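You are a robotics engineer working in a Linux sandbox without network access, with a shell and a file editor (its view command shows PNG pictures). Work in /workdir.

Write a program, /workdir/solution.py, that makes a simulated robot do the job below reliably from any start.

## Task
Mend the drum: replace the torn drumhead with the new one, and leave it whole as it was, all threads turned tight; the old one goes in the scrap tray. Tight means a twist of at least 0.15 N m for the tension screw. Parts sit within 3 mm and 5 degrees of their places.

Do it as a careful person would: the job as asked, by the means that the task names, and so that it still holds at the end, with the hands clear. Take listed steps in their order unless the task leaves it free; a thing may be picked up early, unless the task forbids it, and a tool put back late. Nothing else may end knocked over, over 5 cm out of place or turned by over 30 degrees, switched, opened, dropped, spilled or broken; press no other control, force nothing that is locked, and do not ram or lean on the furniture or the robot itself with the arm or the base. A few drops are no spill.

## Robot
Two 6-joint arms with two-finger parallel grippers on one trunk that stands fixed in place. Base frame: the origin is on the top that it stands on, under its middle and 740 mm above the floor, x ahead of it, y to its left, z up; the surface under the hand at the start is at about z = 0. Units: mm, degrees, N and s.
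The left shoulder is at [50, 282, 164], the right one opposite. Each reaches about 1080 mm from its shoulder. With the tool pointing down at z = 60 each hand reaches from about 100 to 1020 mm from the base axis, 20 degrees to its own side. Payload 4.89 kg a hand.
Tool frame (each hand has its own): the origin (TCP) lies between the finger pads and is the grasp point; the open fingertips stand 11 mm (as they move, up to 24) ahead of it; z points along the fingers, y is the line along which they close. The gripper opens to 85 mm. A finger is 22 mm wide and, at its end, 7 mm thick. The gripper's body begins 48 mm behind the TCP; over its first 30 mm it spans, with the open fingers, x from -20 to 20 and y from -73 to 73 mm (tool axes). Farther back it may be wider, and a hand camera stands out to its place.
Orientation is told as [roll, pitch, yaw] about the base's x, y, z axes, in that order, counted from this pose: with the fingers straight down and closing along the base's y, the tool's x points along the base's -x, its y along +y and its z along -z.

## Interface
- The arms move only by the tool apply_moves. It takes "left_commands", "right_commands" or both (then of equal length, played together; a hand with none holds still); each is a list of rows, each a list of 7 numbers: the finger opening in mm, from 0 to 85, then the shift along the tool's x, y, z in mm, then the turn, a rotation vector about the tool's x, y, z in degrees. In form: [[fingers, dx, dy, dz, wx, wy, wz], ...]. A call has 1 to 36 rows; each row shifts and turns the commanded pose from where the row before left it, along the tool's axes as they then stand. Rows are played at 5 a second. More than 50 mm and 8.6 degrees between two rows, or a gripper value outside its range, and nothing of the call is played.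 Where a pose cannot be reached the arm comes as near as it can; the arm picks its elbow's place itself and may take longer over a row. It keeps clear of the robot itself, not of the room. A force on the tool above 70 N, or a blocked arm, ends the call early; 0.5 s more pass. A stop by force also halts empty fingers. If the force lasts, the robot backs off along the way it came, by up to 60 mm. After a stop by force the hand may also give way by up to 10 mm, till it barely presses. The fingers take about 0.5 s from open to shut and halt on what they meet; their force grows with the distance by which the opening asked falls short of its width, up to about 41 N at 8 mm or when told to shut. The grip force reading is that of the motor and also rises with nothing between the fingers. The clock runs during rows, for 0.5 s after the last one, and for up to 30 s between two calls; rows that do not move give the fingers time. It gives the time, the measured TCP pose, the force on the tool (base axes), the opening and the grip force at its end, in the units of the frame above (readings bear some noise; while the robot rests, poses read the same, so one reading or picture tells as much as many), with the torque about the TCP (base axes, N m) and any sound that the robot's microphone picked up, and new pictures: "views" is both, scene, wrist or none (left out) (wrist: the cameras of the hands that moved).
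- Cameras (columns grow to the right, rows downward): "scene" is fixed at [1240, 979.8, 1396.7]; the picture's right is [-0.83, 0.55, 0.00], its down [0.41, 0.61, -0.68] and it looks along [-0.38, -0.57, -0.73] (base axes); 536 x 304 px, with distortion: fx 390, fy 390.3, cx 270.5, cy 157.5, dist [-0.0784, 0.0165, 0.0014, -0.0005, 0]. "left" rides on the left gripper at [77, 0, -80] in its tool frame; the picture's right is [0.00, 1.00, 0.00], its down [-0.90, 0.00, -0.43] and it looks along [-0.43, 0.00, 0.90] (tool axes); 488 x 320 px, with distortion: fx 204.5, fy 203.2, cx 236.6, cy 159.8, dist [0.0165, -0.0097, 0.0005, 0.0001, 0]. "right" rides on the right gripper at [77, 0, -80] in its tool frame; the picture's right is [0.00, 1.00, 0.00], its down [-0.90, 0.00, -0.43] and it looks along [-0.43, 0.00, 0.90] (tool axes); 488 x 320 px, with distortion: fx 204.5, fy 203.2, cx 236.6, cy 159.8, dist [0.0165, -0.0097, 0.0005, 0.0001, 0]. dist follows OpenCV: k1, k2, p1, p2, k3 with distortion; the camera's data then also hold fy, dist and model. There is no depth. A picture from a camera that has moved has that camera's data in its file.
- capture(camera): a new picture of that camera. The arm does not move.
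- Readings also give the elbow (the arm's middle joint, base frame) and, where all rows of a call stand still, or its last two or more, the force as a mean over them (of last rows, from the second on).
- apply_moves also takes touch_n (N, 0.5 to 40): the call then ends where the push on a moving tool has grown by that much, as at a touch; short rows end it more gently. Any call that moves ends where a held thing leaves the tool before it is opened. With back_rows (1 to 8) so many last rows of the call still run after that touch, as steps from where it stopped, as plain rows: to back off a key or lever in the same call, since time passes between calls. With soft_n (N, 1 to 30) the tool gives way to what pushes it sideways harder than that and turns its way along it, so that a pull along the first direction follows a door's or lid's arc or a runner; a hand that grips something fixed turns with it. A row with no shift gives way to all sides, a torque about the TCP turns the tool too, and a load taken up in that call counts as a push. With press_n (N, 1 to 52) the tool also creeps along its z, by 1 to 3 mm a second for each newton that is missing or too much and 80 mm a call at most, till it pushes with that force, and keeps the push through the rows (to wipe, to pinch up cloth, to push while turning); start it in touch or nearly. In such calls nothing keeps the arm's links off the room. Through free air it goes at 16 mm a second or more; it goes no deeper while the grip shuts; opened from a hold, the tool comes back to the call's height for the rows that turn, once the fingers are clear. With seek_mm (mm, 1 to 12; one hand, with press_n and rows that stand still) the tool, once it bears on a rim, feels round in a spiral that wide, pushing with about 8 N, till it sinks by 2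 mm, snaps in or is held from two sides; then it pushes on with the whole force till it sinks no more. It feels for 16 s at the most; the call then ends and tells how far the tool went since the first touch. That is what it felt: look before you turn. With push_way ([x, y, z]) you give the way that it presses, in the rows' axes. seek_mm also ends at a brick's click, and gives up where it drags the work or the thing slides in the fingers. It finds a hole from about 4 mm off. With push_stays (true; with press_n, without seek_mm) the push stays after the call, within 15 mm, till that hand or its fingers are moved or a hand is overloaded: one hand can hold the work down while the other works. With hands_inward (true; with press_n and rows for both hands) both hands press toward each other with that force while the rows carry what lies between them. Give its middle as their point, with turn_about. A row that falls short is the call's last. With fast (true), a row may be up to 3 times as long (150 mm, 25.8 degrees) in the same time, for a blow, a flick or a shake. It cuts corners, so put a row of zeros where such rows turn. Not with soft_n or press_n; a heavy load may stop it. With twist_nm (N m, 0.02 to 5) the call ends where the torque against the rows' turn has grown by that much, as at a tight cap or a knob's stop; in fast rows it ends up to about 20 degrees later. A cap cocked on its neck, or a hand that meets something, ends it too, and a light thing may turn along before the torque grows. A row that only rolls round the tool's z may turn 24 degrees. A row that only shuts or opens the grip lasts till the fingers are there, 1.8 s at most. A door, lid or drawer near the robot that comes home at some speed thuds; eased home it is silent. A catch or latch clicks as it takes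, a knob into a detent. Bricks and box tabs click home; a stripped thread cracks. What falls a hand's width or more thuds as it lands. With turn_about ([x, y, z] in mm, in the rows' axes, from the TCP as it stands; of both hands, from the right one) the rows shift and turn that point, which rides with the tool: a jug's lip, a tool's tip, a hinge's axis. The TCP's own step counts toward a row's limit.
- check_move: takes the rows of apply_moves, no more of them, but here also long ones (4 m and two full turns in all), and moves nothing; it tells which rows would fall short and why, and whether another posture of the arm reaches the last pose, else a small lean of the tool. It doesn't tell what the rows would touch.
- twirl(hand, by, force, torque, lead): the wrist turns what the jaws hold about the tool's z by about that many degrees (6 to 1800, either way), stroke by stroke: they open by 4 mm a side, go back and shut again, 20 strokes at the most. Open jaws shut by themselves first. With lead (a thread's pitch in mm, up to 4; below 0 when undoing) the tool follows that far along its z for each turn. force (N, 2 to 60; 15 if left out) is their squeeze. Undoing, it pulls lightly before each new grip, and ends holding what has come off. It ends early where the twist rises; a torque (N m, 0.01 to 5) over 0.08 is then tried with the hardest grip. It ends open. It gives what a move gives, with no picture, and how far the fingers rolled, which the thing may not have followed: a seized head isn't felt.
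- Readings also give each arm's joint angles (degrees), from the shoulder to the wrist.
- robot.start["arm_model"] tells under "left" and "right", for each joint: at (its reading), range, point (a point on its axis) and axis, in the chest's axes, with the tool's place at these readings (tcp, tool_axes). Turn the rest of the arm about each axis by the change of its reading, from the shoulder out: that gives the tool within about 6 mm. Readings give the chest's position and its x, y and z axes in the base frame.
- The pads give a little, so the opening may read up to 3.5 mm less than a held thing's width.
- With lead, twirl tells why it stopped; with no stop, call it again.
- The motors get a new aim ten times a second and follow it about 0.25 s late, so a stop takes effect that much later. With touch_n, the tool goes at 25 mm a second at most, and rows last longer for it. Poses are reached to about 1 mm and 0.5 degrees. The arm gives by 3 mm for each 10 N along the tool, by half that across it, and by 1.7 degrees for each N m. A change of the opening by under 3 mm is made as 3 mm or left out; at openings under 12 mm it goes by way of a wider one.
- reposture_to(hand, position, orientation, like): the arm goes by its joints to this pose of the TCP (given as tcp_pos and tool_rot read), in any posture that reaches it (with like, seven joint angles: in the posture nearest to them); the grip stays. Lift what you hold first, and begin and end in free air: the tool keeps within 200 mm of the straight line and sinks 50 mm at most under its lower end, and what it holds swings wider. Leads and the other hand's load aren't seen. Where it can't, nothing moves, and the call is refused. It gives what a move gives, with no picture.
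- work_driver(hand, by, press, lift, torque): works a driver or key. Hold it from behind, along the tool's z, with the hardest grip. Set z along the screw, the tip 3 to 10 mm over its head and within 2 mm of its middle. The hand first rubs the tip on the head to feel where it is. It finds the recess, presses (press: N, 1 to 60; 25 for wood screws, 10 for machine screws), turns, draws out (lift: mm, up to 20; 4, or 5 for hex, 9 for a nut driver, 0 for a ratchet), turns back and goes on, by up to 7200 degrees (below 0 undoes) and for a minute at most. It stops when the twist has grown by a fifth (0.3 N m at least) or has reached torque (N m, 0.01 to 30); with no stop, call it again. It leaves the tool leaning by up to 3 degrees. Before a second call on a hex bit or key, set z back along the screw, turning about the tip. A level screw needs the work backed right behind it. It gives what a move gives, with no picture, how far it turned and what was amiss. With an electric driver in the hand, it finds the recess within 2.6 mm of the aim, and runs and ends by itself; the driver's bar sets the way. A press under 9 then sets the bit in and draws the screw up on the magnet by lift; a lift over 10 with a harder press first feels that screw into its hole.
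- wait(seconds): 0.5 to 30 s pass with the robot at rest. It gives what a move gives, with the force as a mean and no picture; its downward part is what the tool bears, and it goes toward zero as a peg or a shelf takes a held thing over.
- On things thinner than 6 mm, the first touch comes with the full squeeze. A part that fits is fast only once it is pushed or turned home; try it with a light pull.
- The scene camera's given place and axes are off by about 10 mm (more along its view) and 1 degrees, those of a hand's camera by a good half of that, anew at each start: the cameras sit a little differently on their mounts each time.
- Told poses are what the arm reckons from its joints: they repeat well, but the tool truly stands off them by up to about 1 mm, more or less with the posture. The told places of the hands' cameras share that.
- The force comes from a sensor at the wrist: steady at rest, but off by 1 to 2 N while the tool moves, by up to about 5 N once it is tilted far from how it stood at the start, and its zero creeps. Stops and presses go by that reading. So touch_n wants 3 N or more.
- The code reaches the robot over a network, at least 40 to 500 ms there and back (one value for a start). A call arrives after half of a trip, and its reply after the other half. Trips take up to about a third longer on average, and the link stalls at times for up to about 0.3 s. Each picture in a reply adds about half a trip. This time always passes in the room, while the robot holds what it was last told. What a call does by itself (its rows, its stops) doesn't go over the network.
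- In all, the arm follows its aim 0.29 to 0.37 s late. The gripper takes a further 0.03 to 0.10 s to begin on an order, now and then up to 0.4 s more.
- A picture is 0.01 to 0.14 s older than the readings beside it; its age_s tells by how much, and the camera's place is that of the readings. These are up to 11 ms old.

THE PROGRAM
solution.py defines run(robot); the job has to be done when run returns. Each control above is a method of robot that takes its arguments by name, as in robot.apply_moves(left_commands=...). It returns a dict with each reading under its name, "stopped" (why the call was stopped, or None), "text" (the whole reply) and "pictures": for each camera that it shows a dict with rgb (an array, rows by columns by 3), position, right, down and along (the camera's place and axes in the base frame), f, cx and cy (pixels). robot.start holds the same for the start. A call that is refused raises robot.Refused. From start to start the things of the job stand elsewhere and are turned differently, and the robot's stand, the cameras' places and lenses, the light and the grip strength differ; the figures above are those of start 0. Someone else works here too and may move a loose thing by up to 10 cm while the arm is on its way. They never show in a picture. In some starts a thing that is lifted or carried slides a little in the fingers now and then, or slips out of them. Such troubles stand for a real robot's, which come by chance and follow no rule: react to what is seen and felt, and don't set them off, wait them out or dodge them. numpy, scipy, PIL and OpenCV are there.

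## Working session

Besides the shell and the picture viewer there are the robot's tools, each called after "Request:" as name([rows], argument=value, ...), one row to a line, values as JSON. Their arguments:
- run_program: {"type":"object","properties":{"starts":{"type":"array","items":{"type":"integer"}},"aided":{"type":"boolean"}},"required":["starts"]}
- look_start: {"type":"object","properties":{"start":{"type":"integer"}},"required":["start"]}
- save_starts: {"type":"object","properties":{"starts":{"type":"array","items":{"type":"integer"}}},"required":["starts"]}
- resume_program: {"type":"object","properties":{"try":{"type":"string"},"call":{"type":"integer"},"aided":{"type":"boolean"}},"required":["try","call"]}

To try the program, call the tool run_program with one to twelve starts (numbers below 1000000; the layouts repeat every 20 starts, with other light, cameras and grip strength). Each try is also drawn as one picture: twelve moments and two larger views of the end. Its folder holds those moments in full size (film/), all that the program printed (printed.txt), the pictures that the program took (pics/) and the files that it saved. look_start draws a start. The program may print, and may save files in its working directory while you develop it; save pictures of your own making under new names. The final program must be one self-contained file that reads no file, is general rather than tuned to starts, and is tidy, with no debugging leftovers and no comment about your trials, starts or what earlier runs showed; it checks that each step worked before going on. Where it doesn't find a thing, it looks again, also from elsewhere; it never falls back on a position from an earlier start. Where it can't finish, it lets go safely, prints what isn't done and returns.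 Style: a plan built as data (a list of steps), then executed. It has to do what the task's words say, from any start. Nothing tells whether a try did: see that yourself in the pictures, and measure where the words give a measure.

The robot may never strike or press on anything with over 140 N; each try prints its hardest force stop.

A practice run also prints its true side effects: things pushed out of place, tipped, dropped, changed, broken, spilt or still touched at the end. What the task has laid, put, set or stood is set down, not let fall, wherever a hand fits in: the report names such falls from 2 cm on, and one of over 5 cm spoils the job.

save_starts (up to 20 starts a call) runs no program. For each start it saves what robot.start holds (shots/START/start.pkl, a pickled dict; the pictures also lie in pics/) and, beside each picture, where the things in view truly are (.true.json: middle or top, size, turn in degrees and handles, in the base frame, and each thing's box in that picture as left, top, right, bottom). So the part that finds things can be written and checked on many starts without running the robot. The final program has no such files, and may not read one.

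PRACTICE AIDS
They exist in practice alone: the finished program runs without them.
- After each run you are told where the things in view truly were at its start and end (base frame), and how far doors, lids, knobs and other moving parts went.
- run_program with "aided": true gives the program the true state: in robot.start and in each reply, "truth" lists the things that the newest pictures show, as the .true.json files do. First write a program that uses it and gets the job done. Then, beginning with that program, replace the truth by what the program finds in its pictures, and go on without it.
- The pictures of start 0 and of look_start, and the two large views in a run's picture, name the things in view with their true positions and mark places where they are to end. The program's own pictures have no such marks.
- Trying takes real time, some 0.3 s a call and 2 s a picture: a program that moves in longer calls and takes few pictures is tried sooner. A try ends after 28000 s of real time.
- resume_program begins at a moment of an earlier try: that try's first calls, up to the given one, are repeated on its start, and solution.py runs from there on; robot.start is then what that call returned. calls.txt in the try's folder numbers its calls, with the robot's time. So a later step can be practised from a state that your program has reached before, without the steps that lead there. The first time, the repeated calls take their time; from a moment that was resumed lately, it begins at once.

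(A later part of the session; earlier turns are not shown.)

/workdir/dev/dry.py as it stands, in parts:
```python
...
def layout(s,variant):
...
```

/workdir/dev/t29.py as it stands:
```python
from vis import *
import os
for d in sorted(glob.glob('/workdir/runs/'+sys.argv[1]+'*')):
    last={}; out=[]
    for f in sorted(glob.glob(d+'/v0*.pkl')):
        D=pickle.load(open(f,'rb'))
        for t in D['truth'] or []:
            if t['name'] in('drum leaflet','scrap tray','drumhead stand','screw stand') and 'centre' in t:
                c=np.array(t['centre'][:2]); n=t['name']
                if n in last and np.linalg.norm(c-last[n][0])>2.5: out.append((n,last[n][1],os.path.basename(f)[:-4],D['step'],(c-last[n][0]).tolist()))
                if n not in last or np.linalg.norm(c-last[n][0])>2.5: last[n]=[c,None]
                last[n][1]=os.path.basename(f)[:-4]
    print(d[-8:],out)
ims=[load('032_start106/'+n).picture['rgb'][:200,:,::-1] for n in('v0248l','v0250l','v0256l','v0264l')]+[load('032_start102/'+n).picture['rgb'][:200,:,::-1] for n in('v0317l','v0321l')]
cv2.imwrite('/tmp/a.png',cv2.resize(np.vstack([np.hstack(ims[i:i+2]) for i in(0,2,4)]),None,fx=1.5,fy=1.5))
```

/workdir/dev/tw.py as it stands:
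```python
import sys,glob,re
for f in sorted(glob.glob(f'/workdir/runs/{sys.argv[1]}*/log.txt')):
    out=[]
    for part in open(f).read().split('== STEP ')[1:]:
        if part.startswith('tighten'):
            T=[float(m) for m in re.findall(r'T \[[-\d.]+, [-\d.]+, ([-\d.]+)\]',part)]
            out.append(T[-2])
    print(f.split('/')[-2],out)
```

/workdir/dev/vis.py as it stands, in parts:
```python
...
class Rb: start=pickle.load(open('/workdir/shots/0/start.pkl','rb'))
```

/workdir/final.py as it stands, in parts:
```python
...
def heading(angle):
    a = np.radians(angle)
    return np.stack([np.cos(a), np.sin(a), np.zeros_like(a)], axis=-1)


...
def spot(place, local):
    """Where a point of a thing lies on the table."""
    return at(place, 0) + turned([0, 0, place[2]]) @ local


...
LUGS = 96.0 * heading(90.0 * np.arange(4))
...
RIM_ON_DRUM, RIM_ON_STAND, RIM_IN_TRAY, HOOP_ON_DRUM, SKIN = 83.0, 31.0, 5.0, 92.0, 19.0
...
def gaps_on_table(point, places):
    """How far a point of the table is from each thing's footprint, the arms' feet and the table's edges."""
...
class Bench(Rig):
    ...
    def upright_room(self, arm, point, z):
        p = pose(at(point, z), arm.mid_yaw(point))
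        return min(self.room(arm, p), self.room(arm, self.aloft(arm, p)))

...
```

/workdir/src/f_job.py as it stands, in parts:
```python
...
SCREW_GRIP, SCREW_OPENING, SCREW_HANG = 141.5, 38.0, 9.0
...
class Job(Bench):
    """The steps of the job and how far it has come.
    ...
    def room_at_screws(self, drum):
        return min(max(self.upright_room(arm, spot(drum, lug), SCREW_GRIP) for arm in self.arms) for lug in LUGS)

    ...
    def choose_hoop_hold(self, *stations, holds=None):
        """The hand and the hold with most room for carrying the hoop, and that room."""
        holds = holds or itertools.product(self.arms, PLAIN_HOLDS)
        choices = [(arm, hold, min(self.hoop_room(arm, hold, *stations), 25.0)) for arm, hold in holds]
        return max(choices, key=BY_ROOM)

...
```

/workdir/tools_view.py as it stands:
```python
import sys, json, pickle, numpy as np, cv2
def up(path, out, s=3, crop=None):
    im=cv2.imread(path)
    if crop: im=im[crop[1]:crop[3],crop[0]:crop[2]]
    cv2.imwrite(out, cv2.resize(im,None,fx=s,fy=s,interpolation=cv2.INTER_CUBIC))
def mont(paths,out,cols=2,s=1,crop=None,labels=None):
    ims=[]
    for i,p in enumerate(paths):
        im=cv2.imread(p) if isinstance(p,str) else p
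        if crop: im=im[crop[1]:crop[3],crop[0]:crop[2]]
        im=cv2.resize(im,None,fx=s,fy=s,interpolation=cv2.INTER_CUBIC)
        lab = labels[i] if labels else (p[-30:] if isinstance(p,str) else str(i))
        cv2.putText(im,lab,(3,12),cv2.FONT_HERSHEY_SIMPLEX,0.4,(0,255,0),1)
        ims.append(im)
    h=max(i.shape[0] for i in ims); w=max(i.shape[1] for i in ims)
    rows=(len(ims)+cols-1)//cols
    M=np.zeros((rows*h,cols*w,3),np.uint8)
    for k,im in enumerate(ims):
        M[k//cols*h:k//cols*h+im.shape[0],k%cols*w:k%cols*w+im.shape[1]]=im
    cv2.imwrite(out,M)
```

Request:
run_program(starts=[312,313,314,315,316,317,318,319,300,301,302,303], aided=true)

```text
start 312: the program ran to its end; ended at 1450 s after 680 calls; force stops 0; side effects: none; picture: runs/045_start312/film.png
truly, at the start (base frame, mm): small drum middle [470.0, -98.0, 50.0], turned 98.0 degrees; new drumhead middle [445.0, -325.0, 40.0], turned 100.0 degrees; drum hoop middle [470.0, -98.0, 102.0], turned 98.0 degrees; tension screw middle [394.0, -40.0, 94.0], turned 98.0 degrees; tension screw middle [413.0, -174.0, 94.0], turned 98.0 degrees; tension screw middle [547.0, -155.0, 94.0], turned 98.0 degrees; tension screw middle [528.0, -21.0, 94.0], turned 98.0 degrees; torn drumhead middle [470.0, -98.0, 92.0], turned 98.0 degrees; scrap tray top [451.0, 300.0, 5.0], turned 115.0 degrees; drumhead stand middle [445.0, -325.0, 24.0], turned 100.0 degrees; screw stand middle [454.0, 93.0, 23.0], turned 92.0 degrees; scrap tray middle [451.0, 300.0, 14.0], turned 115.0 degrees; drum leaflet middle [197.0, -98.0, 133.0], turned 89.0 degrees
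truly, at the end (base frame, mm): small drum middle [477.0, -95.0, 50.0], turned 96.0 degrees; new drumhead middle [477.0, -94.0, 92.0], turned 129.0 degrees; drum hoop middle [478.0, -95.0, 102.0], turned 97.0 degrees; tension screw middle [403.0, -35.0, 94.0], turned 168.0 degrees; tension screw middle [417.0, -170.0, 94.0], turned -180.0 degrees; tension screw middle [552.0, -155.0, 94.0], turned 168.0 degrees; tension screw middle [538.0, -21.0, 94.0], turned 177.0 degrees; torn drumhead middle [453.0, 300.0, 14.0], turned 99.0 degrees; scrap tray top [451.0, 300.0, 5.0], turned 115.0 degrees; drum leaflet middle [197.0, -98.0, 133.0], turned 89.0 degrees; drumhead stand middle [445.0, -325.0, 24.0], turned 100.0 degrees; scrap tray middle [451.0, 300.0, 14.0], turned 115.0 degrees
The drum is mended.
time 1450.5 calls 680 cpu 121

start 313: the program ran to its end; ended at 1691 s after 683 calls; force stops 0; side effects: none; picture: runs/045_start313/film.png
truly, at the start (base frame, mm): small drum middle [592.0, -119.0, 50.0], turned 97.0 degrees; new drumhead middle [416.0, -329.0, 40.0], turned 94.0 degrees; drum hoop middle [592.0, -119.0, 102.0], turned 97.0 degrees; tension screw middle [516.0, -59.0, 94.0], turned 97.0 degrees; tension screw middle [532.0, -194.0, 94.0], turned 97.0 degrees; tension screw middle [667.0, -178.0, 94.0], turned 97.0 degrees; tension screw middle [651.0, -44.0, 94.0], turned 97.0 degrees; torn drumhead middle [592.0, -119.0, 92.0], turned 97.0 degrees; scrap tray top [454.0, 298.0, 5.0], turned 97.0 degrees; screw stand middle [524.0, 74.0, 23.0], turned 101.0 degrees; drumhead stand middle [416.0, -329.0, 24.0], turned 94.0 degrees; scrap tray middle [454.0, 298.0, 14.0], turned 97.0 degrees; drum leaflet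 middle [200.0, -75.0, 133.0], turned 90.0 degrees
truly, at the end (base frame, mm): small drum middle [598.0, -120.0, 50.0], turned 95.0 degrees; new drumhead middle [599.0, -119.0, 92.0], turned 109.0 degrees; drum hoop middle [599.0, -120.0, 102.0], turned 95.0 degrees; tension screw middle [525.0, -58.0, 94.0], turned 158.0 degrees; tension screw middle [536.0, -194.0, 94.0], turned 175.0 degrees; tension screw middle [671.0, -182.0, 94.0], turned 159.0 degrees; tension screw middle [660.0, -47.0, 94.0], turned -179.0 degrees; torn drumhead middle [453.0, 297.0, 14.0], turned 97.0 degrees; scrap tray top [454.0, 298.0, 5.0], turned 97.0 degrees; drumhead stand middle [416.0, -329.0, 24.0], turned 94.0 degrees; drum leaflet middle [200.0, -75.0, 133.0], turned 90.0 degrees; scrap tray middle [454.0, 298.0, 14.0], turned 97.0 degrees
The drum is mended.
time 1691.2 calls 683 cpu 113

start 314: the program ran to its end; ended at 1620 s after 685 calls; force stops 0; side effects: none; picture: runs/045_start314/film.png
truly, at the start (base frame, mm): small drum middle [537.0, -86.0, 50.0], turned 54.0 degrees; new drumhead middle [410.0, -338.0, 40.0], turned 88.0 degrees; drum hoop middle [537.0, -86.0, 102.0], turned 54.0 degrees; tension screw middle [522.0, 9.0, 94.0], turned 54.0 degrees; tension screw middle [442.0, -101.0, 94.0], turned 54.0 degrees; tension screw middle [552.0, -180.0, 94.0], turned 54.0 degrees; tension screw middle [632.0, -70.0, 94.0], turned 54.0 degrees; torn drumhead middle [537.0, -86.0, 92.0], turned 54.0 degrees; scrap tray top [461.0, 266.0, 5.0], turned 92.0 degrees; scrap tray middle [461.0, 266.0, 14.0], turned 92.0 degrees; screw stand middle [453.0, 98.0, 23.0], turned 101.0 degrees; drumhead stand middle [410.0, -338.0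, 24.0], turned 88.0 degrees; drum leaflet middle [197.0, -88.0, 133.0], turned 92.0 degrees
truly, at the end (base frame, mm): small drum middle [536.0, -91.0, 50.0], turned 55.0 degrees; new drumhead middle [536.0, -91.0, 92.0], turned 112.0 degrees; drum hoop middle [536.0, -91.0, 102.0], turned 55.0 degrees; tension screw middle [519.0, 4.0, 94.0], turned 114.0 degrees; tension screw middle [442.0, -108.0, 94.0], turned 133.0 degrees; tension screw middle [553.0, -185.0, 94.0], turned 138.0 degrees; tension screw middle [631.0, -74.0, 94.0], turned 92.0 degrees; torn drumhead middle [458.0, 266.0, 14.0], turned 55.0 degrees; scrap tray top [461.0, 266.0, 5.0], turned 92.0 degrees; drumhead stand middle [410.0, -338.0, 24.0], turned 88.0 degrees; drum leaflet middle [197.0, -88.0, 133.0], turned 92.0 degrees; scrap tray middle [461.0, 266.0, 14.0], turned 92.0 degrees
The drum is mended.
time 1619.7 calls 685 cpu 113

start 315: the program ran to its end; ended at 1737 s after 671 calls; force stops 0; side effects: none; picture: runs/045_start315/film.png
truly, at the start (base frame, mm): small drum middle [498.0, -110.0, 50.0], turned 81.0 degrees; new drumhead middle [442.0, -311.0, 40.0], turned 92.0 degrees; drum hoop middle [498.0, -110.0, 102.0], turned 81.0 degrees; tension screw middle [441.0, -33.0, 94.0], turned 81.0 degrees; tension screw middle [420.0, -167.0, 94.0], turned 81.0 degrees; tension screw middle [554.0, -188.0, 94.0], turned 81.0 degrees; tension screw middle [575.0, -53.0, 94.0], turned 81.0 degrees; torn drumhead middle [498.0, -110.0, 92.0], turned 81.0 degrees; scrap tray top [457.0, 295.0, 5.0], turned 84.0 degrees; drumhead stand middle [442.0, -311.0, 24.0], turned 92.0 degrees; screw stand middle [518.0, 62.0, 23.0], turned 90.0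 degrees; scrap tray middle [457.0, 295.0, 14.0], turned 84.0 degrees; drum leaflet middle [200.0, -75.0, 133.0], turned 90.0 degrees
truly, at the end (base frame, mm): small drum middle [497.0, -109.0, 50.0], turned 80.0 degrees; new drumhead middle [498.0, -109.0, 92.0], turned 130.0 degrees; drum hoop middle [497.0, -109.0, 102.0], turned 80.0 degrees; tension screw middle [442.0, -31.0, 94.0], turned 161.0 degrees; tension screw middle [419.0, -165.0, 94.0], turned 168.0 degrees; tension screw middle [553.0, -187.0, 94.0], turned 166.0 degrees; tension screw middle [576.0, -54.0, 94.0], turned 170.0 degrees; torn drumhead middle [453.0, 298.0, 14.0], turned 81.0 degrees; scrap tray top [457.0, 295.0, 5.0], turned 84.0 degrees; drumhead stand middle [442.0, -311.0, 24.0], turned 92.0 degrees; drum leaflet middle [200.0, -75.0, 133.0], turned 90.0 degrees; scrap tray middle [457.0, 295.0, 14.0], turned 84.0 degrees
The drum is mended.
time 1736.9 calls 671 cpu 152

start 316: the program ran to its end; ended at 1521 s after 658 calls; force stops 0; side effects: none; picture: runs/045_start316/film.png
truly, at the start (base frame, mm): small drum middle [514.0, -63.0, 50.0], turned 99.0 degrees; new drumhead middle [446.0, -343.0, 40.0], turned 113.0 degrees; drum hoop middle [514.0, -63.0, 102.0], turned 99.0 degrees; tension screw middle [436.0, -6.0, 94.0], turned 99.0 degrees; tension screw middle [457.0, -140.0, 94.0], turned 99.0 degrees; tension screw middle [591.0, -119.0, 94.0], turned 99.0 degrees; tension screw middle [570.0, 15.0, 94.0], turned 99.0 degrees; torn drumhead middle [514.0, -63.0, 92.0], turned 99.0 degrees; scrap tray top [458.0, 254.0, 5.0], turned 100.0 degrees; drumhead stand middle [446.0, -343.0, 24.0], turned 113.0 degrees; scrap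 tray middle [458.0, 254.0, 14.0], turned 100.0 degrees; screw stand middle [513.0, 90.0, 23.0], turned 89.0 degrees; drum leaflet middle [199.0, -82.0, 133.0], turned 90.0 degrees
truly, at the end (base frame, mm): small drum middle [507.0, -57.0, 50.0], turned 97.0 degrees; new drumhead middle [507.0, -58.0, 92.0], turned 127.0 degrees; drum hoop middle [507.0, -57.0, 102.0], turned 97.0 degrees; tension screw middle [432.0, 2.0, 94.0], turned 176.0 degrees; tension screw middle [448.0, -133.0, 94.0], turned 174.0 degrees; tension screw middle [582.0, -117.0, 94.0], turned 160.0 degrees; tension screw middle [567.0, 18.0, 94.0], turned 178.0 degrees; torn drumhead middle [458.0, 256.0, 14.0], turned 98.0 degrees; scrap tray top [458.0, 254.0, 5.0], turned 100.0 degrees; drum leaflet middle [199.0, -82.0, 133.0], turned 90.0 degrees; drumhead stand middle [446.0, -343.0, 24.0], turned 113.0 degrees; scrap tray middle [458.0, 254.0, 14.0], turned 100.0 degrees
The drum is mended.
time 1520.8 calls 658 cpu 114

start 317: the program ran to its end; ended at 1669 s after 669 calls; force stops 0; side effects: none; picture: runs/045_start317/film.png
truly, at the start (base frame, mm): small drum middle [506.0, -72.0, 50.0], turned 70.0 degrees; new drumhead middle [435.0, -340.0, 40.0], turned 104.0 degrees; drum hoop middle [506.0, -72.0, 102.0], turned 70.0 degrees; tension screw middle [465.0, 15.0, 94.0], turned 70.0 degrees; tension screw middle [419.0, -113.0, 94.0], turned 70.0 degrees; tension screw middle [547.0, -159.0, 94.0], turned 70.0 degrees; tension screw middle [593.0, -31.0, 94.0], turned 70.0 degrees; torn drumhead middle [506.0, -72.0, 92.0], turned 70.0 degrees; scrap tray top [459.0, 305.0, 5.0], turned 98.0 degrees; screw stand middle [505.0, 123.0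, 23.0], turned 77.0 degrees; drumhead stand middle [435.0, -340.0, 24.0], turned 104.0 degrees; scrap tray middle [459.0, 305.0, 14.0], turned 98.0 degrees; drum leaflet middle [207.0, -88.0, 133.0], turned 90.0 degrees
truly, at the end (base frame, mm): small drum middle [504.0, -72.0, 50.0], turned 72.0 degrees; new drumhead middle [504.0, -72.0, 92.0], turned 114.0 degrees; drum hoop middle [504.0, -72.0, 102.0], turned 72.0 degrees; tension screw middle [460.0, 13.0, 94.0], turned 147.0 degrees; tension screw middle [418.0, -116.0, 94.0], turned 159.0 degrees; tension screw middle [547.0, -157.0, 94.0], turned 105.0 degrees; tension screw middle [589.0, -28.0, 94.0], turned 138.0 degrees; torn drumhead middle [459.0, 305.0, 14.0], turned 72.0 degrees; scrap tray top [459.0, 305.0, 5.0], turned 98.0 degrees; drum leaflet middle [207.0, -88.0, 133.0], turned 90.0 degrees; drumhead stand middle [435.0, -340.0, 24.0], turned 104.0 degrees; scrap tray middle [459.0, 305.0, 14.0], turned 98.0 degrees
The drum is mended.
time 1668.6 calls 669 cpu 115

start 318: the program ran to its end; ended at 1673 s after 697 calls; force stops 0; side effects: none; picture: runs/045_start318/film.png
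truly, at the start (base frame, mm): small drum middle [619.0, -222.0, 50.0], turned 114.0 degrees; new drumhead middle [407.0, -337.0, 40.0], turned 88.0 degrees; drum hoop middle [619.0, -222.0, 102.0], turned 114.0 degrees; tension screw middle [529.0, -187.0, 94.0], turned 114.0 degrees; tension screw middle [584.0, -312.0, 94.0], turned 114.0 degrees; tension screw middle [708.0, -257.0, 94.0], turned 114.0 degrees; tension screw middle [654.0, -133.0, 94.0], turned 114.0 degrees; torn drumhead middle [619.0, -222.0, 92.0], turned 114.0 degrees; scrap tray top [474.0, 257.0, 5.0], turned 89.0 degrees; screw stand middle [513.0, 57.0, 23.0], turned 109.0 degrees; drumhead stand middle [407.0, -337.0, 24.0], turned 88.0 degrees; scrap tray middle [474.0, 257.0, 14.0], turned 89.0 degrees; drum leaflet middle [197.0, -43.0, 133.0], turned 89.0 degrees
truly, at the end (base frame, mm): small drum middle [616.0, -218.0, 50.0], turned 114.0 degrees; new drumhead middle [617.0, -218.0, 92.0], turned 101.0 degrees; drum hoop middle [617.0, -219.0, 102.0], turned 114.0 degrees; tension screw middle [527.0, -184.0, 94.0], turned -161.0 degrees; tension screw middle [582.0, -308.0, 94.0], turned -166.0 degrees; tension screw middle [706.0, -252.0, 94.0], turned -165.0 degrees; tension screw middle [651.0, -128.0, 94.0], turned -160.0 degrees; torn drumhead middle [475.0, 258.0, 14.0], turned 116.0 degrees; scrap tray top [474.0, 257.0, 5.0], turned 89.0 degrees; drumhead stand middle [407.0, -337.0, 24.0], turned 88.0 degrees; drum leaflet middle [197.0, -43.0, 133.0], turned 89.0 degrees; scrap tray middle [474.0, 257.0, 14.0], turned 89.0 degrees
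The drum is mended.
time 1673.2 calls 697 cpu 128

start 319: the program ran to its end; ended at 1657 s after 714 calls; force stops 0; side effects: none; picture: runs/045_start319/film.png
truly, at the start (base frame, mm): small drum middle [608.0, -102.0, 50.0], turned 99.0 degrees; new drumhead middle [422.0, -317.0, 40.0], turned 77.0 degrees; drum hoop middle [608.0, -102.0, 102.0], turned 99.0 degrees; tension screw middle [531.0, -46.0, 94.0], turned 99.0 degrees; tension screw middle [551.0, -180.0, 94.0], turned 99.0 degrees; tension screw middle [686.0, -159.0, 94.0], turned 99.0 degrees; tension screw middle [665.0, -25.0, 94.0], turned 99.0 degrees; torn drumhead middle [608.0, -102.0, 92.0], turned 99.0 degrees; scrap tray top [454.0, 258.0, 5.0], turned 95.0 degrees; drumhead stand middle [422.0, -317.0, 24.0], turned 77.0 degrees; screw stand middle [528.0, 69.0, 23.0], turned 89.0 degrees; scrap tray middle [454.0, 258.0, 14.0], turned 95.0 degrees; drum leaflet middle [199.0, -65.0, 133.0], turned 90.0 degrees
truly, at the end (base frame, mm): small drum middle [604.0, -99.0, 50.0], turned 97.0 degrees; new drumhead middle [603.0, -98.0, 92.0], turned 82.0 degrees; drum hoop middle [605.0, -99.0, 102.0], turned 97.0 degrees; tension screw middle [528.0, -40.0, 94.0], turned -177.0 degrees; tension screw middle [544.0, -175.0, 94.0], turned -175.0 degrees; tension screw middle [679.0, -158.0, 94.0], turned 172.0 degrees; tension screw middle [663.0, -24.0, 94.0], turned 175.0 degrees; torn drumhead middle [453.0, 259.0, 14.0], turned 100.0 degrees; scrap tray top [454.0, 258.0, 5.0], turned 95.0 degrees; drumhead stand middle [422.0, -317.0, 24.0], turned 77.0 degrees; drum leaflet middle [199.0, -65.0, 133.0], turned 90.0 degrees; scrap tray middle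 [454.0, 258.0, 14.0], turned 95.0 degrees
The drum is mended.
time 1657.2 calls 714 cpu 130

start 300: the program ran to its end; ended at 1840 s after 853 calls; force stops 0; side effects: none; picture: runs/045_start300/film.png
truly, at the start (base frame, mm): small drum middle [576.0, -76.0, 50.0], turned 91.0 degrees; new drumhead middle [446.0, -312.0, 40.0], turned 84.0 degrees; drum hoop middle [576.0, -76.0, 102.0], turned 91.0 degrees; tension screw middle [506.0, -9.0, 94.0], turned 91.0 degrees; tension screw middle [509.0, -145.0, 94.0], turned 91.0 degrees; tension screw middle [645.0, -142.0, 94.0], turned 91.0 degrees; tension screw middle [642.0, -6.0, 94.0], turned 91.0 degrees; torn drumhead middle [576.0, -76.0, 92.0], turned 91.0 degrees; scrap tray top [468.0, 286.0, 5.0], turned 83.0 degrees; scrap tray middle [468.0, 286.0, 14.0], turned 83.0 degrees; screw stand middle [466.0, 64.0, 23.0], turned 81.0 degrees; drumhead stand middle [446.0, -312.0, 24.0], turned 84.0 degrees
truly, at the end (base frame, mm): small drum middle [564.0, -69.0, 50.0], turned 92.0 degrees; new drumhead middle [564.0, -69.0, 92.0], turned 82.0 degrees; drum hoop middle [563.0, -69.0, 102.0], turned 92.0 degrees; tension screw middle [494.0, -4.0, 94.0], turned 62.0 degrees; tension screw middle [499.0, -139.0, 94.0], turned -175.0 degrees; tension screw middle [634.0, -134.0, 94.0], turned -179.0 degrees; tension screw middle [629.0, 1.0, 94.0], turned -55.0 degrees; torn drumhead middle [468.0, 289.0, 14.0], turned 122.0 degrees; scrap tray top [468.0, 286.0, 5.0], turned 83.0 degrees; drumhead stand middle [446.0, -312.0, 24.0], turned 84.0 degrees; drum leaflet middle [200.0, -75.0, 133.0], turned 90.0 degrees; scrap tray middle [468.0, 286.0, 14.0], turned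 83.0 degrees
put in screw 3: the screw does not find its thread
put in screw 2: what the left hand held has left its fingers
The drum is mended.
time 1839.6 calls 853 cpu 149

start 301: the program ran to its end; ended at 1564 s after 677 calls; force stops 0; side effects: none; picture: runs/045_start301/film.png
truly, at the start (base frame, mm): small drum middle [614.0, -225.0, 50.0], turned 99.0 degrees; new drumhead middle [410.0, -320.0, 40.0], turned 90.0 degrees; drum hoop middle [614.0, -225.0, 102.0], turned 99.0 degrees; tension screw middle [537.0, -168.0, 94.0], turned 99.0 degrees; tension screw middle [558.0, -302.0, 94.0], turned 99.0 degrees; tension screw middle [692.0, -281.0, 94.0], turned 99.0 degrees; tension screw middle [671.0, -147.0, 94.0], turned 99.0 degrees; torn drumhead middle [614.0, -225.0, 92.0], turned 99.0 degrees; scrap tray top [464.0, 273.0, 5.0], turned 107.0 degrees; screw stand middle [548.0, 63.0, 23.0], turned 112.0 degrees; drumhead stand middle [410.0, -320.0, 24.0], turned 90.0 degrees; scrap tray middle [464.0, 273.0, 14.0], turned 107.0 degrees
truly, at the end (base frame, mm): small drum middle [612.0, -222.0, 50.0], turned 100.0 degrees; new drumhead middle [613.0, -223.0, 92.0], turned 111.0 degrees; drum hoop middle [613.0, -223.0, 102.0], turned 100.0 degrees; tension screw middle [534.0, -167.0, 94.0], turned 175.0 degrees; tension screw middle [557.0, -301.0, 94.0], turned -173.0 degrees; tension screw middle [691.0, -278.0, 94.0], turned 176.0 degrees; tension screw middle [668.0, -144.0, 94.0], turned 179.0 degrees; torn drumhead middle [462.0, 273.0, 14.0], turned 102.0 degrees; scrap tray top [464.0, 273.0, 5.0], turned 107.0 degrees; drumhead stand middle [410.0, -320.0, 24.0], turned 90.0 degrees; drum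 leaflet middle [201.0, -77.0, 133.0], turned 91.0 degrees; scrap tray middle [464.0, 273.0, 14.0], turned 107.0 degrees
The drum is mended.
time 1563.5 calls 677 cpu 135

start 302: the program ran to its end; ended at 1531 s after 677 calls; force stops 0; side effects: none; picture: runs/045_start302/film.png
truly, at the start (base frame, mm): small drum middle [589.0, -124.0, 50.0], turned 89.0 degrees; new drumhead middle [412.0, -317.0, 40.0], turned 88.0 degrees; drum hoop middle [589.0, -124.0, 102.0], turned 89.0 degrees; tension screw middle [522.0, -55.0, 94.0], turned 89.0 degrees; tension screw middle [520.0, -191.0, 94.0], turned 89.0 degrees; tension screw middle [656.0, -193.0, 94.0], turned 89.0 degrees; tension screw middle [658.0, -57.0, 94.0], turned 89.0 degrees; torn drumhead middle [589.0, -124.0, 92.0], turned 89.0 degrees; scrap tray top [475.0, 269.0, 5.0], turned 90.0 degrees; drumhead stand middle [412.0, -317.0, 24.0], turned 88.0 degrees; screw stand middle [466.0, 78.0, 23.0], turned 114.0 degrees; scrap tray middle [475.0, 269.0, 14.0], turned 90.0 degrees; drum leaflet middle [200.0, -75.0, 133.0], turned 90.0 degrees
truly, at the end (base frame, mm): small drum middle [590.0, -118.0, 50.0], turned 87.0 degrees; new drumhead middle [589.0, -118.0, 92.0], turned 90.0 degrees; drum hoop middle [590.0, -119.0, 102.0], turned 87.0 degrees; tension screw middle [526.0, -46.0, 94.0], turned 157.0 degrees; tension screw middle [518.0, -182.0, 94.0], turned 162.0 degrees; tension screw middle [654.0, -189.0, 94.0], turned 169.0 degrees; tension screw middle [662.0, -54.0, 94.0], turned 173.0 degrees; torn drumhead middle [476.0, 269.0, 14.0], turned 91.0 degrees; scrap tray top [475.0, 269.0, 5.0], turned 90.0 degrees; drumhead stand middle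 [412.0, -317.0, 24.0], turned 88.0 degrees; drum leaflet middle [200.0, -75.0, 133.0], turned 90.0 degrees; scrap tray middle [475.0, 269.0, 14.0], turned 90.0 degrees
The drum is mended.
time 1530.5 calls 677 cpu 119

start 303: the program ran to its end; ended at 1651 s after 675 calls; force stops 0; side effects: none; picture: runs/045_start303/film.png
truly, at the start (base frame, mm): small drum middle [468.0, -37.0, 50.0], turned 86.0 degrees; new drumhead middle [429.0, -341.0, 40.0], turned 72.0 degrees; drum hoop middle [468.0, -37.0, 102.0], turned 86.0 degrees; tension screw middle [405.0, 36.0, 94.0], turned 86.0 degrees; tension screw middle [395.0, -99.0, 94.0], turned 86.0 degrees; tension screw middle [531.0, -109.0, 94.0], turned 86.0 degrees; tension screw middle [541.0, 26.0, 94.0], turned 86.0 degrees; torn drumhead middle [468.0, -37.0, 92.0], turned 86.0 degrees; scrap tray top [448.0, 269.0, 5.0], turned 87.0 degrees; scrap tray middle [448.0, 269.0, 14.0], turned 87.0 degrees; screw stand middle [532.0, 112.0, 23.0], turned 86.0 degrees; drumhead stand middle [429.0, -341.0, 24.0], turned 72.0 degrees
truly, at the end (base frame, mm): small drum middle [464.0, -35.0, 50.0], turned 86.0 degrees; new drumhead middle [464.0, -35.0, 92.0], turned 80.0 degrees; drum hoop middle [464.0, -35.0, 102.0], turned 86.0 degrees; tension screw middle [401.0, 37.0, 94.0], turned 150.0 degrees; tension screw middle [392.0, -98.0, 94.0], turned 170.0 degrees; tension screw middle [527.0, -107.0, 94.0], turned 158.0 degrees; tension screw middle [536.0, 28.0, 94.0], turned 177.0 degrees; torn drumhead middle [447.0, 271.0, 14.0], turned 86.0 degrees; scrap tray top [448.0, 269.0, 5.0], turned 87.0 degrees; drumhead stand middle [429.0, -341.0, 24.0], turned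 72.0 degrees; drum leaflet middle [203.0, -60.0, 133.0], turned 90.0 degrees; scrap tray middle [448.0, 269.0, 14.0], turned 87.0 degrees
The drum is mended.
time 1650.4 calls 675 cpu 119
```

```bash
cd /workdir; python dev/tw.py 045; grep -n '!!' runs/045_start*/log.txt | cut -c1-260 | head -60; grep -c ok /tmp/dry100.txt; grep FAIL /tmp/dry100.txt; pgrep -af dry.py
```

```text
045_start300 [0.26, 0.27, 0.27, 0.27]
045_start301 [0.28, 0.47, 0.27, 0.27]
045_start302 [0.24, 0.22, 0.23, 0.23]
045_start303 [0.27, 0.26, 0.38, 0.26]
045_start312 [0.26, 0.27, 0.27, 0.27]
045_start313 [0.21, 0.23, 0.23, 0.21]
045_start314 [0.3, 0.38, 0.29, 0.31]
045_start315 [0.26, 0.27, 0.29, 0.28]
045_start316 [0.32, 0.3, 0.31, 0.32]
045_start317 [0.29, 0.3, 0.31, 0.31]
045_start318 [0.41, 0.27, 0.27, 0.28]
045_start319 [0.27, 0.25, 0.44, 0.27]
runs/045_start300/log.txt:545:!! TROUBLE Trouble('the screw does not find its thread')
runs/045_start300/log.txt:658:#504 t=1121.6 l [525.3, -13.1, 230.5] [0.1, 0.0, -99.5] F [0.7, -0.1, -0.6] T [-0.03, 0.12, -0.02] o 0.0 34.4  !! stopped in row 6 (left hand): the held thing left the tool
runs/045_start300/log.txt:659:!! TROUBLE Trouble('what the left hand held has left its fingers')
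75
9.100  FAIL lay the hoop aside: the left arm has no clear way lay_hoop_aside>take_hoop_off>lift_hoop>grip_hoop>approach>travel {}  hoop [0, 0] 
19.101  FAIL bring the drum within reach: there is no place from which all screws can be reached draw_drum_near {}  hoop [0, 0] 
1.103  FAIL seat the new head: the hands have no room to carry the drumhead seat_new_head>plan_clasp {'point': [559.0, -166.0, 178.0]} shift 40 hoop [230.0, 195.0] 
15.103  FAIL lay the hoop aside: there is no free place for the hoop lay_hoop_aside>take_hoop_off>free_patch {'point': [410.0, -270.0, 0.0]}  hoop [0, 0] 
18.103  FAIL bring the drum within reach: there is no place from which all screws can be reached draw_drum_near {}  hoop [0, 0] 
```

```bash
cd /workdir && python dev/t29.py 045 2>&1 | tail -40; cat dev/dry.py
```

```text
start300 []
start301 [('screw stand', 'v0332l', 'v0338l', 'put in screw 1', [3.0, 1.0])]
start302 [('screw stand', 'v0365l', 'v0371l', 'put in screw 3', [3.0, 0.0])]
start303 [('screw stand', 'v0442l', 'v0448l', 'put in screw 4', [-4.0, 1.0])]
start312 []
start313 [('screw stand', 'v0374l', 'v0380l', 'put in screw 3', [5.0, -1.0])]
start314 []
start315 []
start316 []
start317 []
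start318 [('screw stand', 'v0409l', 'v0416l', 'put in screw 2', [2.0, 2.0])]
start319 []
"""dry.py [n variants] [layouts..]: the whole plan with ideal seeing and feeling"""
import vis,sys,types,traceback
from vis import *
G=vis.__dict__
def mixed(s,variant):
    rng=np.random.default_rng(1000*s+variant)
    while True:
        L=np.array(LEAF[rng.integers(20)],float); P={'leaflet':L}
        for n in TN:
            k=int(rng.integers(20)); P[n]=tp(k,n)+[0,L[1]-LEAF[k][1],0]+rng.normal(0,1,3)*[8,12,6]
        P['drum'][0]=min(P['drum'][0],620); P['drum'][2]=rng.uniform(0,90)
        ends=[spot(P['stand'],[x,y,0]) for x in(-95,-50,0,50,95) for y in(-25,25)]
        g=[gaps_on_table(e,P) for e in ends]
        if apart(P['drum'],P['new head'])>207 and min(x['drum'] for x in g)>20 and min(x['tray'] for x in g)>15 and P['new head'][0]>400: return P
def layout(s,variant):
    if variant>=100: return mixed(s,variant)
    rng=np.random.default_rng(1000*s+variant); P={n:tp(s,n) for n in TN}; P['leaflet']=np.array(LEAF[s],float)
    if variant:
        for n in TN: P[n]+=rng.normal(0,1.5,3)*[1,1,.3]
    if variant>1:
        for _ in range(200):
            n=rng.choice(list(TN)); q=P[n]+rng.uniform(30,100)*heading(rng.uniform(0,360))+[0,0,rng.uniform(-15,15)]
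            g=gaps_on_table(q,P); g.pop(n); r={'drum':104,'new head':112,'tray':125,'stand':70}[n]
            if min(g.values())>r+8: P[n]=q; P['moved']=n; break
    return P
class FV:
    def __init__(s,arm): s.p=arm.aim[:3]+axes(arm.aim)@[77,0,-80]; s.picture={'position':s.p}; s.mount=np.zeros(6)
    def camera(s): return s.p,None
def dry(a):
    s,variant=a; P=layout(s,variant); moved=P.pop('moved',''); log=[]; worst={}
    class R: start=Rb.start; Refused=KeyError
    J=Job(R); Arm_pose=Arm.pose; Arm.pose=property(lambda s:s.aim.copy()); step=['']; stats={'n':0}
    def play(self,paths,grips=None,**o):
        n=max(map(len,paths.values())); stats['n']+=1
        for arm,g in (grips or {}).items():
            if g is not None: arm.grip,arm.least_opening,arm.load=g,0,None
        for i in range(n):
            for arm,ps in paths.items(): arm.aim=np.array(ps[min(i,len(ps)-1)])
            if 'leaflet' in J.places and (i%3==0 or i==n-1):
                B={arm:limbs(arm,arm.aim) for arm in J.arms}
                for arm in paths:
                    r=J.room(arm,arm.aim,arm.load,J.other(arm).aim)
                    if r<worst.get(step[0],(4,))[0]: worst[step[0]]=(round(r),arm.name,np.round(arm.aim).tolist())
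        return True
    Rig.play=play; Bench.view=lambda self,arm:FV(arm)
    def find(self,arm,name,shape,yaw=None):
        if name in P and name!='drum': self.places[name]=P[name].copy()
        G['search']=lambda v,sh,near,*a:(1,1,self.places[name].copy()); r=_find(self,arm,name,shape,yaw); G['search']=lambda v,sh,near,*a:(1,1,near); return r
    Bench.find=find
    def survey(self):
        self.together({arm: pose([540, -arm.side * 220, 420], 0) for arm in self.arms}); self.places.update({k:v.copy() for k,v in P.items()})
        G['search']=lambda v,sh,near,*a:(1,1,near)
        for arm in (self.right,self.left): self.tune_camera(arm,[])
    G.update(refine=lambda v,sh,p,*a,**k:(np.array(p,float),0,(0,0)),match=lambda *a:(1,1),pinpoint=lambda v,sh,n,*a:(1,at(n,0)),clutter=lambda *a:0,calibrate=lambda *a:0,screw_in_hole=lambda v,hole,*a:apart(hole,J.hole(J.hole_of[cur[0]]))<1)
    cur=[0]
    Arm.opening=property(lambda s:24 if 'screw' in step[0] else 4.8); Job.squeeze=lambda *a:8; Job.holds_fast=lambda *a:'put in' in step[0]
    tw=itertools.count(); Arm.twist=property(lambda s:0.2*next(tw)); Job.lower_hoop=lambda self,arm,z:(arm.go(raised(arm.aim,z+35.5)),0)[1]
    def turn(self,arm,k,by,*a,**o): arm.roll(arm.aim[5]+by); self.tops[k]+=3*by/360; return False
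    Job.turn=turn; Job.try_thread=lambda *a:True
    res='ok'
    for name,action,*args in PLAN:
        step[0]=name; cur[0]=args[0] if args else 0
        try: (survey if action is Job.survey else action)(J,*args)
        except Trouble as e:
            tb=traceback.extract_tb(e.__traceback__); res=f'FAIL {name}: {e} '+'>'.join(t.name for t in tb[1:])
            t=e.__traceback__
            while t.tb_next: t=t.tb_next
            loc=t.tb_frame.f_locals; res+=' '+str({k:np.round(loc[k]).tolist() for k in('start','end','point') if k in loc}); break
    Arm.pose=Arm_pose
    return f"{s}.{variant} {moved} {res} {'shift %d'%apart(J.drum_stood,J.drum_goal) if hasattr(J,'drum_goal') else ''} hoop {np.round(J.places.get('hoop',[0,0])[:2]).tolist()} {worst or ''}"
_find=Bench.find
_sd=Job.slide_drum
def sd(self,goal):
    self.__dict__.setdefault('drum_goal',goal); _sd(self,goal)
Job.slide_drum=sd
LX={0:(200,0),1:(201,1),2:(200,0),3:(203,0),4:(198,2),5:(199,1),6:(200,-1),7:(198,-1),8:(205,0),9:(197,-1),10:(200,0),11:(199,-1),12:(197,-1),13:(200,0),14:(197,2),15:(200,0),16:(199,0),17:(207,0),18:(197,-1),19:(199,0)}
LEAF={s:(LX[s][0],LY[s],LX[s][1]) for s in range(20)}
if __name__=='__main__':
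    vs=eval(sys.argv[1]); ls=list(map(int,sys.argv[2:])) or range(20)
    with ProcessPoolExecutor(2,max_tasks_per_child=None) as ex:
        for r in ex.map(dry,[(s,v) for v in vs for s in ls]): print(r,flush=True)
```

```bash
cd /workdir && cat /tmp/dry100.txt | grep -v "ok  hoop [^{]*$" | grep -v "ok shift [0-9]* hoop [^{]*$" | cut -c1-250; cd dev; cat > lay.py <<'E'
from dry import *
for s,v in ((9,100),(19,101),(1,103),(15,103),(18,103)):
    P=layout(s,v); print(s,v,{k:np.round(p).tolist() for k,p in P.items()})
for s in range(20):
    P=layout(s,0); print(s,{k:np.round(p).tolist() for k,p in P.items()})
E
python lay.py
```

```text
9.100  FAIL lay the hoop aside: the left arm has no clear way lay_hoop_aside>take_hoop_off>lift_hoop>grip_hoop>approach>travel {}  hoop [0, 0] 
15.100  ok  hoop [472.0, -75.0] {'lay the hoop aside': (4, 'left', [291.0, 224.0, 190.0, 0.0, 0.0, 68.0])}
19.101  FAIL bring the drum within reach: there is no place from which all screws can be reached draw_drum_near {}  hoop [0, 0] 
0.103  ok  hoop [496.0, -118.0] {'seat the new head': (-100, 'left', [572.0, -90.0, 156.0, -9.0, -5.0, -152.0])}
1.103  FAIL seat the new head: the hands have no room to carry the drumhead seat_new_head>plan_clasp {'point': [559.0, -166.0, 178.0]} shift 40 hoop [230.0, 195.0] 
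4.103  ok  hoop [499.0, -72.0] {'lay the hoop aside': (3, 'left', [165.0, 190.0, 201.0, 0.0, 0.0, -39.0])}
15.103  FAIL lay the hoop aside: there is no free place for the hoop lay_hoop_aside>take_hoop_off>free_patch {'point': [410.0, -270.0, 0.0]}  hoop [0, 0] 
18.103  FAIL bring the drum within reach: there is no place from which all screws can be reached draw_drum_near {}  hoop [0, 0] 
9 100 {'leaflet': [205.0, -152.0, 0.0], 'drum': [583.0, -179.0, 12.0], 'new head': [459.0, -386.0, 90.0], 'stand': [458.0, 38.0, 17.0], 'tray': [443.0, 192.0, 103.0]}
19 101 {'leaflet': [200.0, -75.0, 0.0], 'drum': [617.0, -113.0, 34.0], 'new head': [440.0, -255.0, 70.0], 'stand': [538.0, 61.0, 7.0], 'tray': [455.0, 295.0, 85.0]}
1 103 {'leaflet': [205.0, -152.0, 0.0], 'drum': [598.0, -176.0, 60.0], 'new head': [409.0, -441.0, 91.0], 'stand': [505.0, 13.0, -8.0], 'tray': [474.0, 191.0, 91.0]}
15 103 {'leaflet': [197.0, -29.0, -1.0], 'drum': [573.0, -47.0, 86.0], 'new head': [412.0, -276.0, 77.0], 'stand': [501.0, 121.0, 10.0], 'tray': [435.0, 349.0, 97.0]}
18 103 {'leaflet': [197.0, -88.0, 2.0], 'drum': [620.0, -243.0, 65.0], 'new head': [416.0, -328.0, 88.0], 'stand': [513.0, 7.0, 11.0], 'tray': [481.0, 219.0, 105.0]}
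0 {'drum': [576.0, -76.0, 136.0], 'new head': [446.0, -312.0, 84.0], 'stand': [466.0, 64.0, -9.0], 'tray': [468.0, 286.0, 83.0], 'leaflet': [200.0, -75.0, 0.0]}
1 {'drum': [614.0, -225.0, 144.0], 'new head': [410.0, -320.0, 90.0], 'stand': [548.0, 63.0, 22.0], 'tray': [464.0, 273.0, 107.0], 'leaflet': [201.0, -77.0, 1.0]}
2 {'drum': [589.0, -124.0, 134.0], 'new head': [412.0, -318.0, 88.0], 'stand': [466.0, 78.0, 24.0], 'tray': [475.0, 269.0, 90.0], 'leaflet': [200.0, -75.0, 0.0]}
3 {'drum': [468.0, -37.0, 131.0], 'new head': [429.0, -341.0, 72.0], 'stand': [532.0, 112.0, -4.0], 'tray': [448.0, 269.0, 87.0], 'leaflet': [203.0, -60.0, 0.0]}
4 {'drum': [604.0, -97.0, 121.0], 'new head': [428.0, -323.0, 100.0], 'stand': [611.0, 101.0, -11.0], 'tray': [450.0, 292.0, 96.0], 'leaflet': [198.0, -86.0, 2.0]}
5 {'drum': [557.0, -11.0, 134.0], 'new head': [444.0, -227.0, 96.0], 'stand': [514.0, 155.0, -2.0], 'tray': [467.0, 350.0, 85.0], 'leaflet': [199.0, 8.0, 1.0]}
6 {'drum': [504.0, -89.0, 103.0], 'new head': [433.0, -343.0, 79.0], 'stand': [507.0, 86.0, 12.0], 'tray': [470.0, 249.0, 90.0], 'leaflet': [200.0, -60.0, -1.0]}
7 {'drum': [619.0, -139.0, 131.0], 'new head': [427.0, -371.0, 100.0], 'stand': [465.0, 14.0, 17.0], 'tray': [457.0, 230.0, 96.0], 'leaflet': [198.0, -111.0, -1.0]}
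8 {'drum': [585.0, -147.0, 178.0], 'new head': [409.0, -390.0, 88.0], 'stand': [560.0, 13.0, 1.0], 'tray': [457.0, 214.0, 107.0], 'leaflet': [205.0, -152.0, 0.0]}
9 {'drum': [574.0, 29.0, 121.0], 'new head': [445.0, -214.0, 68.0], 'stand': [476.0, 188.0, 2.0], 'tray': [450.0, 371.0, 107.0], 'leaflet': [197.0, -29.0, -1.0]}
10 {'drum': [581.0, -44.0, 146.0], 'new head': [403.0, -285.0, 90.0], 'stand': [570.0, 166.0, -5.0], 'tray': [463.0, 348.0, 99.0], 'leaflet': [200.0, -25.0, 0.0]}
11 {'drum': [540.0, -55.0, 154.0], 'new head': [433.0, -312.0, 79.0], 'stand': [488.0, 107.0, 3.0], 'tray': [451.0, 276.0, 103.0], 'leaflet': [199.0, -60.0, -1.0]}
12 {'drum': [470.0, -98.0, 143.0], 'new head': [445.0, -325.0, 100.0], 'stand': [454.0, 93.0, 2.0], 'tray': [451.0, 300.0, 115.0], 'leaflet': [197.0, -98.0, -1.0]}
13 {'drum': [592.0, -119.0, 142.0], 'new head': [416.0, -329.0, 94.0], 'stand': [524.0, 74.0, 11.0], 'tray': [454.0, 298.0, 97.0], 'leaflet': [200.0, -75.0, 0.0]}
14 {'drum': [537.0, -86.0, 99.0], 'new head': [410.0, -338.0, 88.0], 'stand': [453.0, 98.0, 11.0], 'tray': [461.0, 266.0, 92.0], 'leaflet': [197.0, -88.0, 2.0]}
15 {'drum': [498.0, -110.0, 126.0], 'new head': [442.0, -311.0, 92.0], 'stand': [518.0, 62.0, 0.0], 'tray': [457.0, 295.0, 84.0], 'leaflet': [200.0, -75.0, 0.0]}
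16 {'drum': [514.0, -63.0, 144.0], 'new head': [446.0, -343.0, 113.0], 'stand': [513.0, 89.0, -1.0], 'tray': [458.0, 254.0, 100.0], 'leaflet': [199.0, -82.0, 0.0]}
17 {'drum': [506.0, -72.0, 115.0], 'new head': [435.0, -340.0, 104.0], 'stand': [505.0, 123.0, -13.0], 'tray': [459.0, 305.0, 98.0], 'leaflet': [207.0, -88.0, 0.0]}
18 {'drum': [619.0, -222.0, 159.0], 'new head': [407.0, -337.0, 88.0], 'stand': [513.0, 57.0, 19.0], 'tray': [474.0, 257.0, 89.0], 'leaflet': [197.0, -43.0, -1.0]}
19 {'drum': [608.0, -102.0, 144.0], 'new head': [422.0, -317.0, 77.0], 'stand': [528.0, 69.0, -1.0], 'tray': [454.0, 258.0, 95.0], 'leaflet': [199.0, -65.0, 0.0]}
```

```bash
cd /workdir/dev && cat vis.py | head -30; cat > d1.py <<'E'
from dry import *
import dry as D
def mk(s,v):
    P=layout(s,v)
    class R: start=Rb.start; Refused=KeyError
    J=Job(R); J.places.update(P); return J
for s,v in ((19,101),(18,103)):
    J=mk(s,v); drum=J.places['drum']
    print(s,v,[[round(J.upright_room(arm, spot(drum, lug), SCREW_GRIP)) for arm in J.arms] for lug in LUGS], {k:round(g) for k,g in gaps_on_table(drum,J.places).items()})
    for margin in (135,118):
      for turn in (0,20,-20):
        needed = {name: min(gap - 1, margin) for name, gap in gaps_on_table(drum, J.places).items() if name != "drum"}
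        best=(-200,)
        for distance, angle in itertools.product(np.arange(0, 200, 10), np.arange(0, 360, 15)):
            goal = drum + distance * heading(angle)+[0,0,turn]
            gaps = gaps_on_table(goal, J.places)
            if all(gaps[name] > gap for name, gap in needed.items()):
                best=max(best,(min(23,J.room_at_screws(goal)),-distance,angle))
        print(margin,turn,best)
J=mk(15,103); J.screws=dict.fromkeys(range(4),'stand'); J.hole_of={k:k for k in range(4)}
st=(J.places['drum'],HOOP_ON_DRUM)
print(J.choose_hoop_hold(st)[1:])
points = [np.array([x, y, 0.0]) for x in np.arange(200, 640, 15) for y in np.arange(-600, 600, 15)]
gaps = np.array([min(*gaps_on_table(point, J.places).values(), 130) for point in points])
print([(p[:2].tolist(),round(g)) for p,g in zip(points,gaps) if g>=92])
E
python d1.py
```

```text
import pickle,time,glob,sys,re
sys.path.insert(0,'/workdir')
from tools_view import mont
exec(''.join(open(f).read() for f in sorted(glob.glob('/workdir/src/[a-z]_*.py'))))
from kin import truth
from kin2 import LY
from concurrent.futures import ProcessPoolExecutor
np.set_printoptions(precision=2,suppress=True,linewidth=170)
def load(f,mount=None):
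    d=pickle.load(open(f if f.endswith('.pkl') else '/workdir/runs/'+f+'.pkl','rb')); v=View(d['pic'],d.get('mount',np.zeros(6)) if mount is None else mount); v.truth=d.get('truth'); v.d=d; return v
def tru(v,name):
    t=[t for t in v.truth if t['name']==name and 'centre' in t][0]; return np.array([*t['centre'][:2],t['yaw']],float)
TN={'drum':('small drum',45),'new head':('new drumhead',0),'stand':('screw stand',-90),'tray':('scrap tray',0)}
def tp(s,n):
    t=truth(s%20)[TN[n][0]]; return np.array([*t['centre'][:2],t['yaw']+TN[n][1]],float)
def draw(v,shapes,s=3):
    im=cv2.resize(v.picture['rgb'][...,::-1],None,fx=s,fy=s,interpolation=cv2.INTER_CUBIC)
    for sh in shapes:
        for u,ok in zip(v.project(sh.points),v.sees(sh)):
            if ok and abs(u).max()<2000: cv2.circle(im,tuple(np.round((u+.5)*s-.5).astype(int)),1,(0,255,0),-1)
    return im
STARTS=[1,3,5,6,8,9,10,11,13,17,18,19]
class Rb: start=pickle.load(open('/workdir/shots/0/start.pkl','rb'))
19 101 [[49, -1], [74, 46], [74, 43], [-6, 1]] {'drum': -104, 'new head': 100, 'stand': 158, 'tray': 304, 'leaflet': 321, 'arms': 536, 'edges': 103}
135 0 (14.392677779423337, np.int64(-20), np.int64(105))
135 20 (12.757991582240898, np.int64(-20), np.int64(105))
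135 -20 (23, np.int64(-20), np.int64(120))
118 0 (23, np.int64(-30), np.int64(120))
118 20 (23, np.int64(-30), np.int64(120))
118 -20 (23, np.int64(-20), np.int64(120))
18 103 [[36, 10], [73, 43], [-100, 7], [-100, -16]] {'drum': -104, 'new head': 94, 'stand': 241, 'tray': 378, 'leaflet': 321, 'arms': 487, 'edges': 100}
135 0 (18.413769007792496, np.int64(-110), np.int64(120))
135 20 (23, np.int64(-100), np.int64(120))
135 -20 (13.366036039665765, np.int64(-110), np.int64(120))
118 0 (23, np.int64(-120), np.int64(120))
118 20 (23, np.int64(-100), np.int64(120))
118 -20 (23, np.int64(-120), np.int64(120))
(Hold(angle=45, turn=90, slant=0), 25.0)
[([200.0, 285.0], 94), ([215.0, 285.0], 104), ([215.0, 300.0], 96), ([230.0, -525.0], 94), ([230.0, -510.0], 92), ([230.0, 285.0], 105), ([230.0, 300.0], 106), ([230.0, 315.0], 100), ([230.0, 330.0], 92), ([245.0, -525.0], 94), ([245.0, -510.0], 106), ([245.0, -495.0], 100), ([245.0, -480.0], 94), ([245.0, 285.0], 93), ([260.0, -525.0], 94), ([260.0, -510.0], 109), ([260.0, -495.0], 114), ([260.0, -480.0], 109), ([260.0, -465.0], 105), ([260.0, -450.0], 102), ([260.0, -435.0], 93), ([275.0, -525.0], 94), ([275.0, -510.0], 109), ([275.0, -495.0], 124), ([275.0, -480.0], 119), ([275.0, -465.0], 106), ([275.0, -450.0], 94), ([290.0, -525.0], 94), ([290.0, -510.0], 109), ([290.0, -495.0], 123), ([290.0, -480.0], 110), ([290.0, -465.0], 98), ([305.0, -525.0], 94), ([305.0, -510.0], 109), ([305.0, -495.0], 117), ([305.0, -480.0], 103), ([320.0, -525.0], 94), ([320.0, -510.0], 109), ([320.0, -495.0], 110), ([320.0, -480.0], 97), ([335.0, -525.0], 94), ([335.0, -510.0], 109), ([335.0, -495.0], 105), ([350.0, -525.0], 94), ([350.0, -510.0], 109), ([350.0, -495.0], 100), ([365.0, -525.0], 94), ([365.0, -510.0], 109), ([365.0, -495.0], 97),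 ([380.0, -525.0], 94), ([380.0, -510.0], 109), ([380.0, -495.0], 94), ([395.0, -525.0], 94), ([395.0, -510.0], 107), ([395.0, -495.0], 92), ([410.0, -525.0], 94), ([410.0, -510.0], 107), ([425.0, -525.0], 94), ([425.0, -510.0], 107), ([425.0, -495.0], 92), ([440.0, -525.0], 94), ([440.0, -510.0], 108), ([440.0, -495.0], 94), ([455.0, -525.0], 94), ([455.0, -510.0], 109), ([455.0, -495.0], 96), ([470.0, -525.0], 94), ([470.0, -510.0], 109), ([470.0, -495.0], 99), ([485.0, -525.0], 94), ([485.0, -510.0], 109), ([485.0, -495.0], 104), ([500.0, -525.0], 94), ([500.0, -510.0], 109), ([500.0, -495.0], 109), ([500.0, -480.0], 95), ([515.0, -525.0], 94), ([515.0, -510.0], 109), ([515.0, -495.0], 115), ([515.0, -480.0], 101), ([530.0, -525.0], 94), ([530.0, -510.0], 109), ([530.0, -495.0], 122), ([530.0, -480.0], 109), ([530.0, -465.0], 96), ([545.0, -525.0], 94), ([545.0, -510.0], 109), ([545.0, -495.0], 124), ([545.0, -480.0], 116), ([545.0, -465.0], 104), ([560.0, -525.0], 94), ([560.0, -510.0], 109), ([560.0, -495.0], 124), ([560.0, -480.0], 125), ([560.0, -465.0], 113), ([560.0, -450.0], 101), ([575.0, -525.0], 94), ([575.0, -510.0], 109), ([575.0, -495.0], 124), ([575.0, -480.0], 130), ([575.0, -465.0], 123), ([575.0, -450.0], 111), ([575.0, -435.0], 101), ([590.0, -525.0], 94), ([590.0, -510.0], 109), ([590.0, -495.0], 124), ([590.0, -480.0], 130), ([590.0, -465.0], 130), ([590.0, -450.0], 122), ([590.0, -435.0], 112), ([590.0, -420.0], 102), ([590.0, -405.0], 93), ([605.0, -525.0], 94), ([605.0, -510.0], 109), ([605.0, -495.0], 115), ([605.0, -480.0], 115), ([605.0, -465.0], 115), ([605.0, -450.0], 115), ([605.0, -435.0], 115), ([605.0, -420.0], 114), ([605.0, -405.0], 105), ([605.0, -390.0], 97), ([620.0, -525.0], 94), ([620.0, -510.0], 100), ([620.0, -495.0], 100), ([620.0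, -480.0], 100), ([620.0, -465.0], 100), ([620.0, -450.0], 100), ([620.0, -435.0], 100), ([620.0, -420.0], 100), ([620.0, -405.0], 100), ([620.0, -390.0], 100), ([620.0, -375.0], 100), ([620.0, -360.0], 97), ([620.0, -345.0], 92), ([620.0, 450.0], 92), ([620.0, 465.0], 94)]
```

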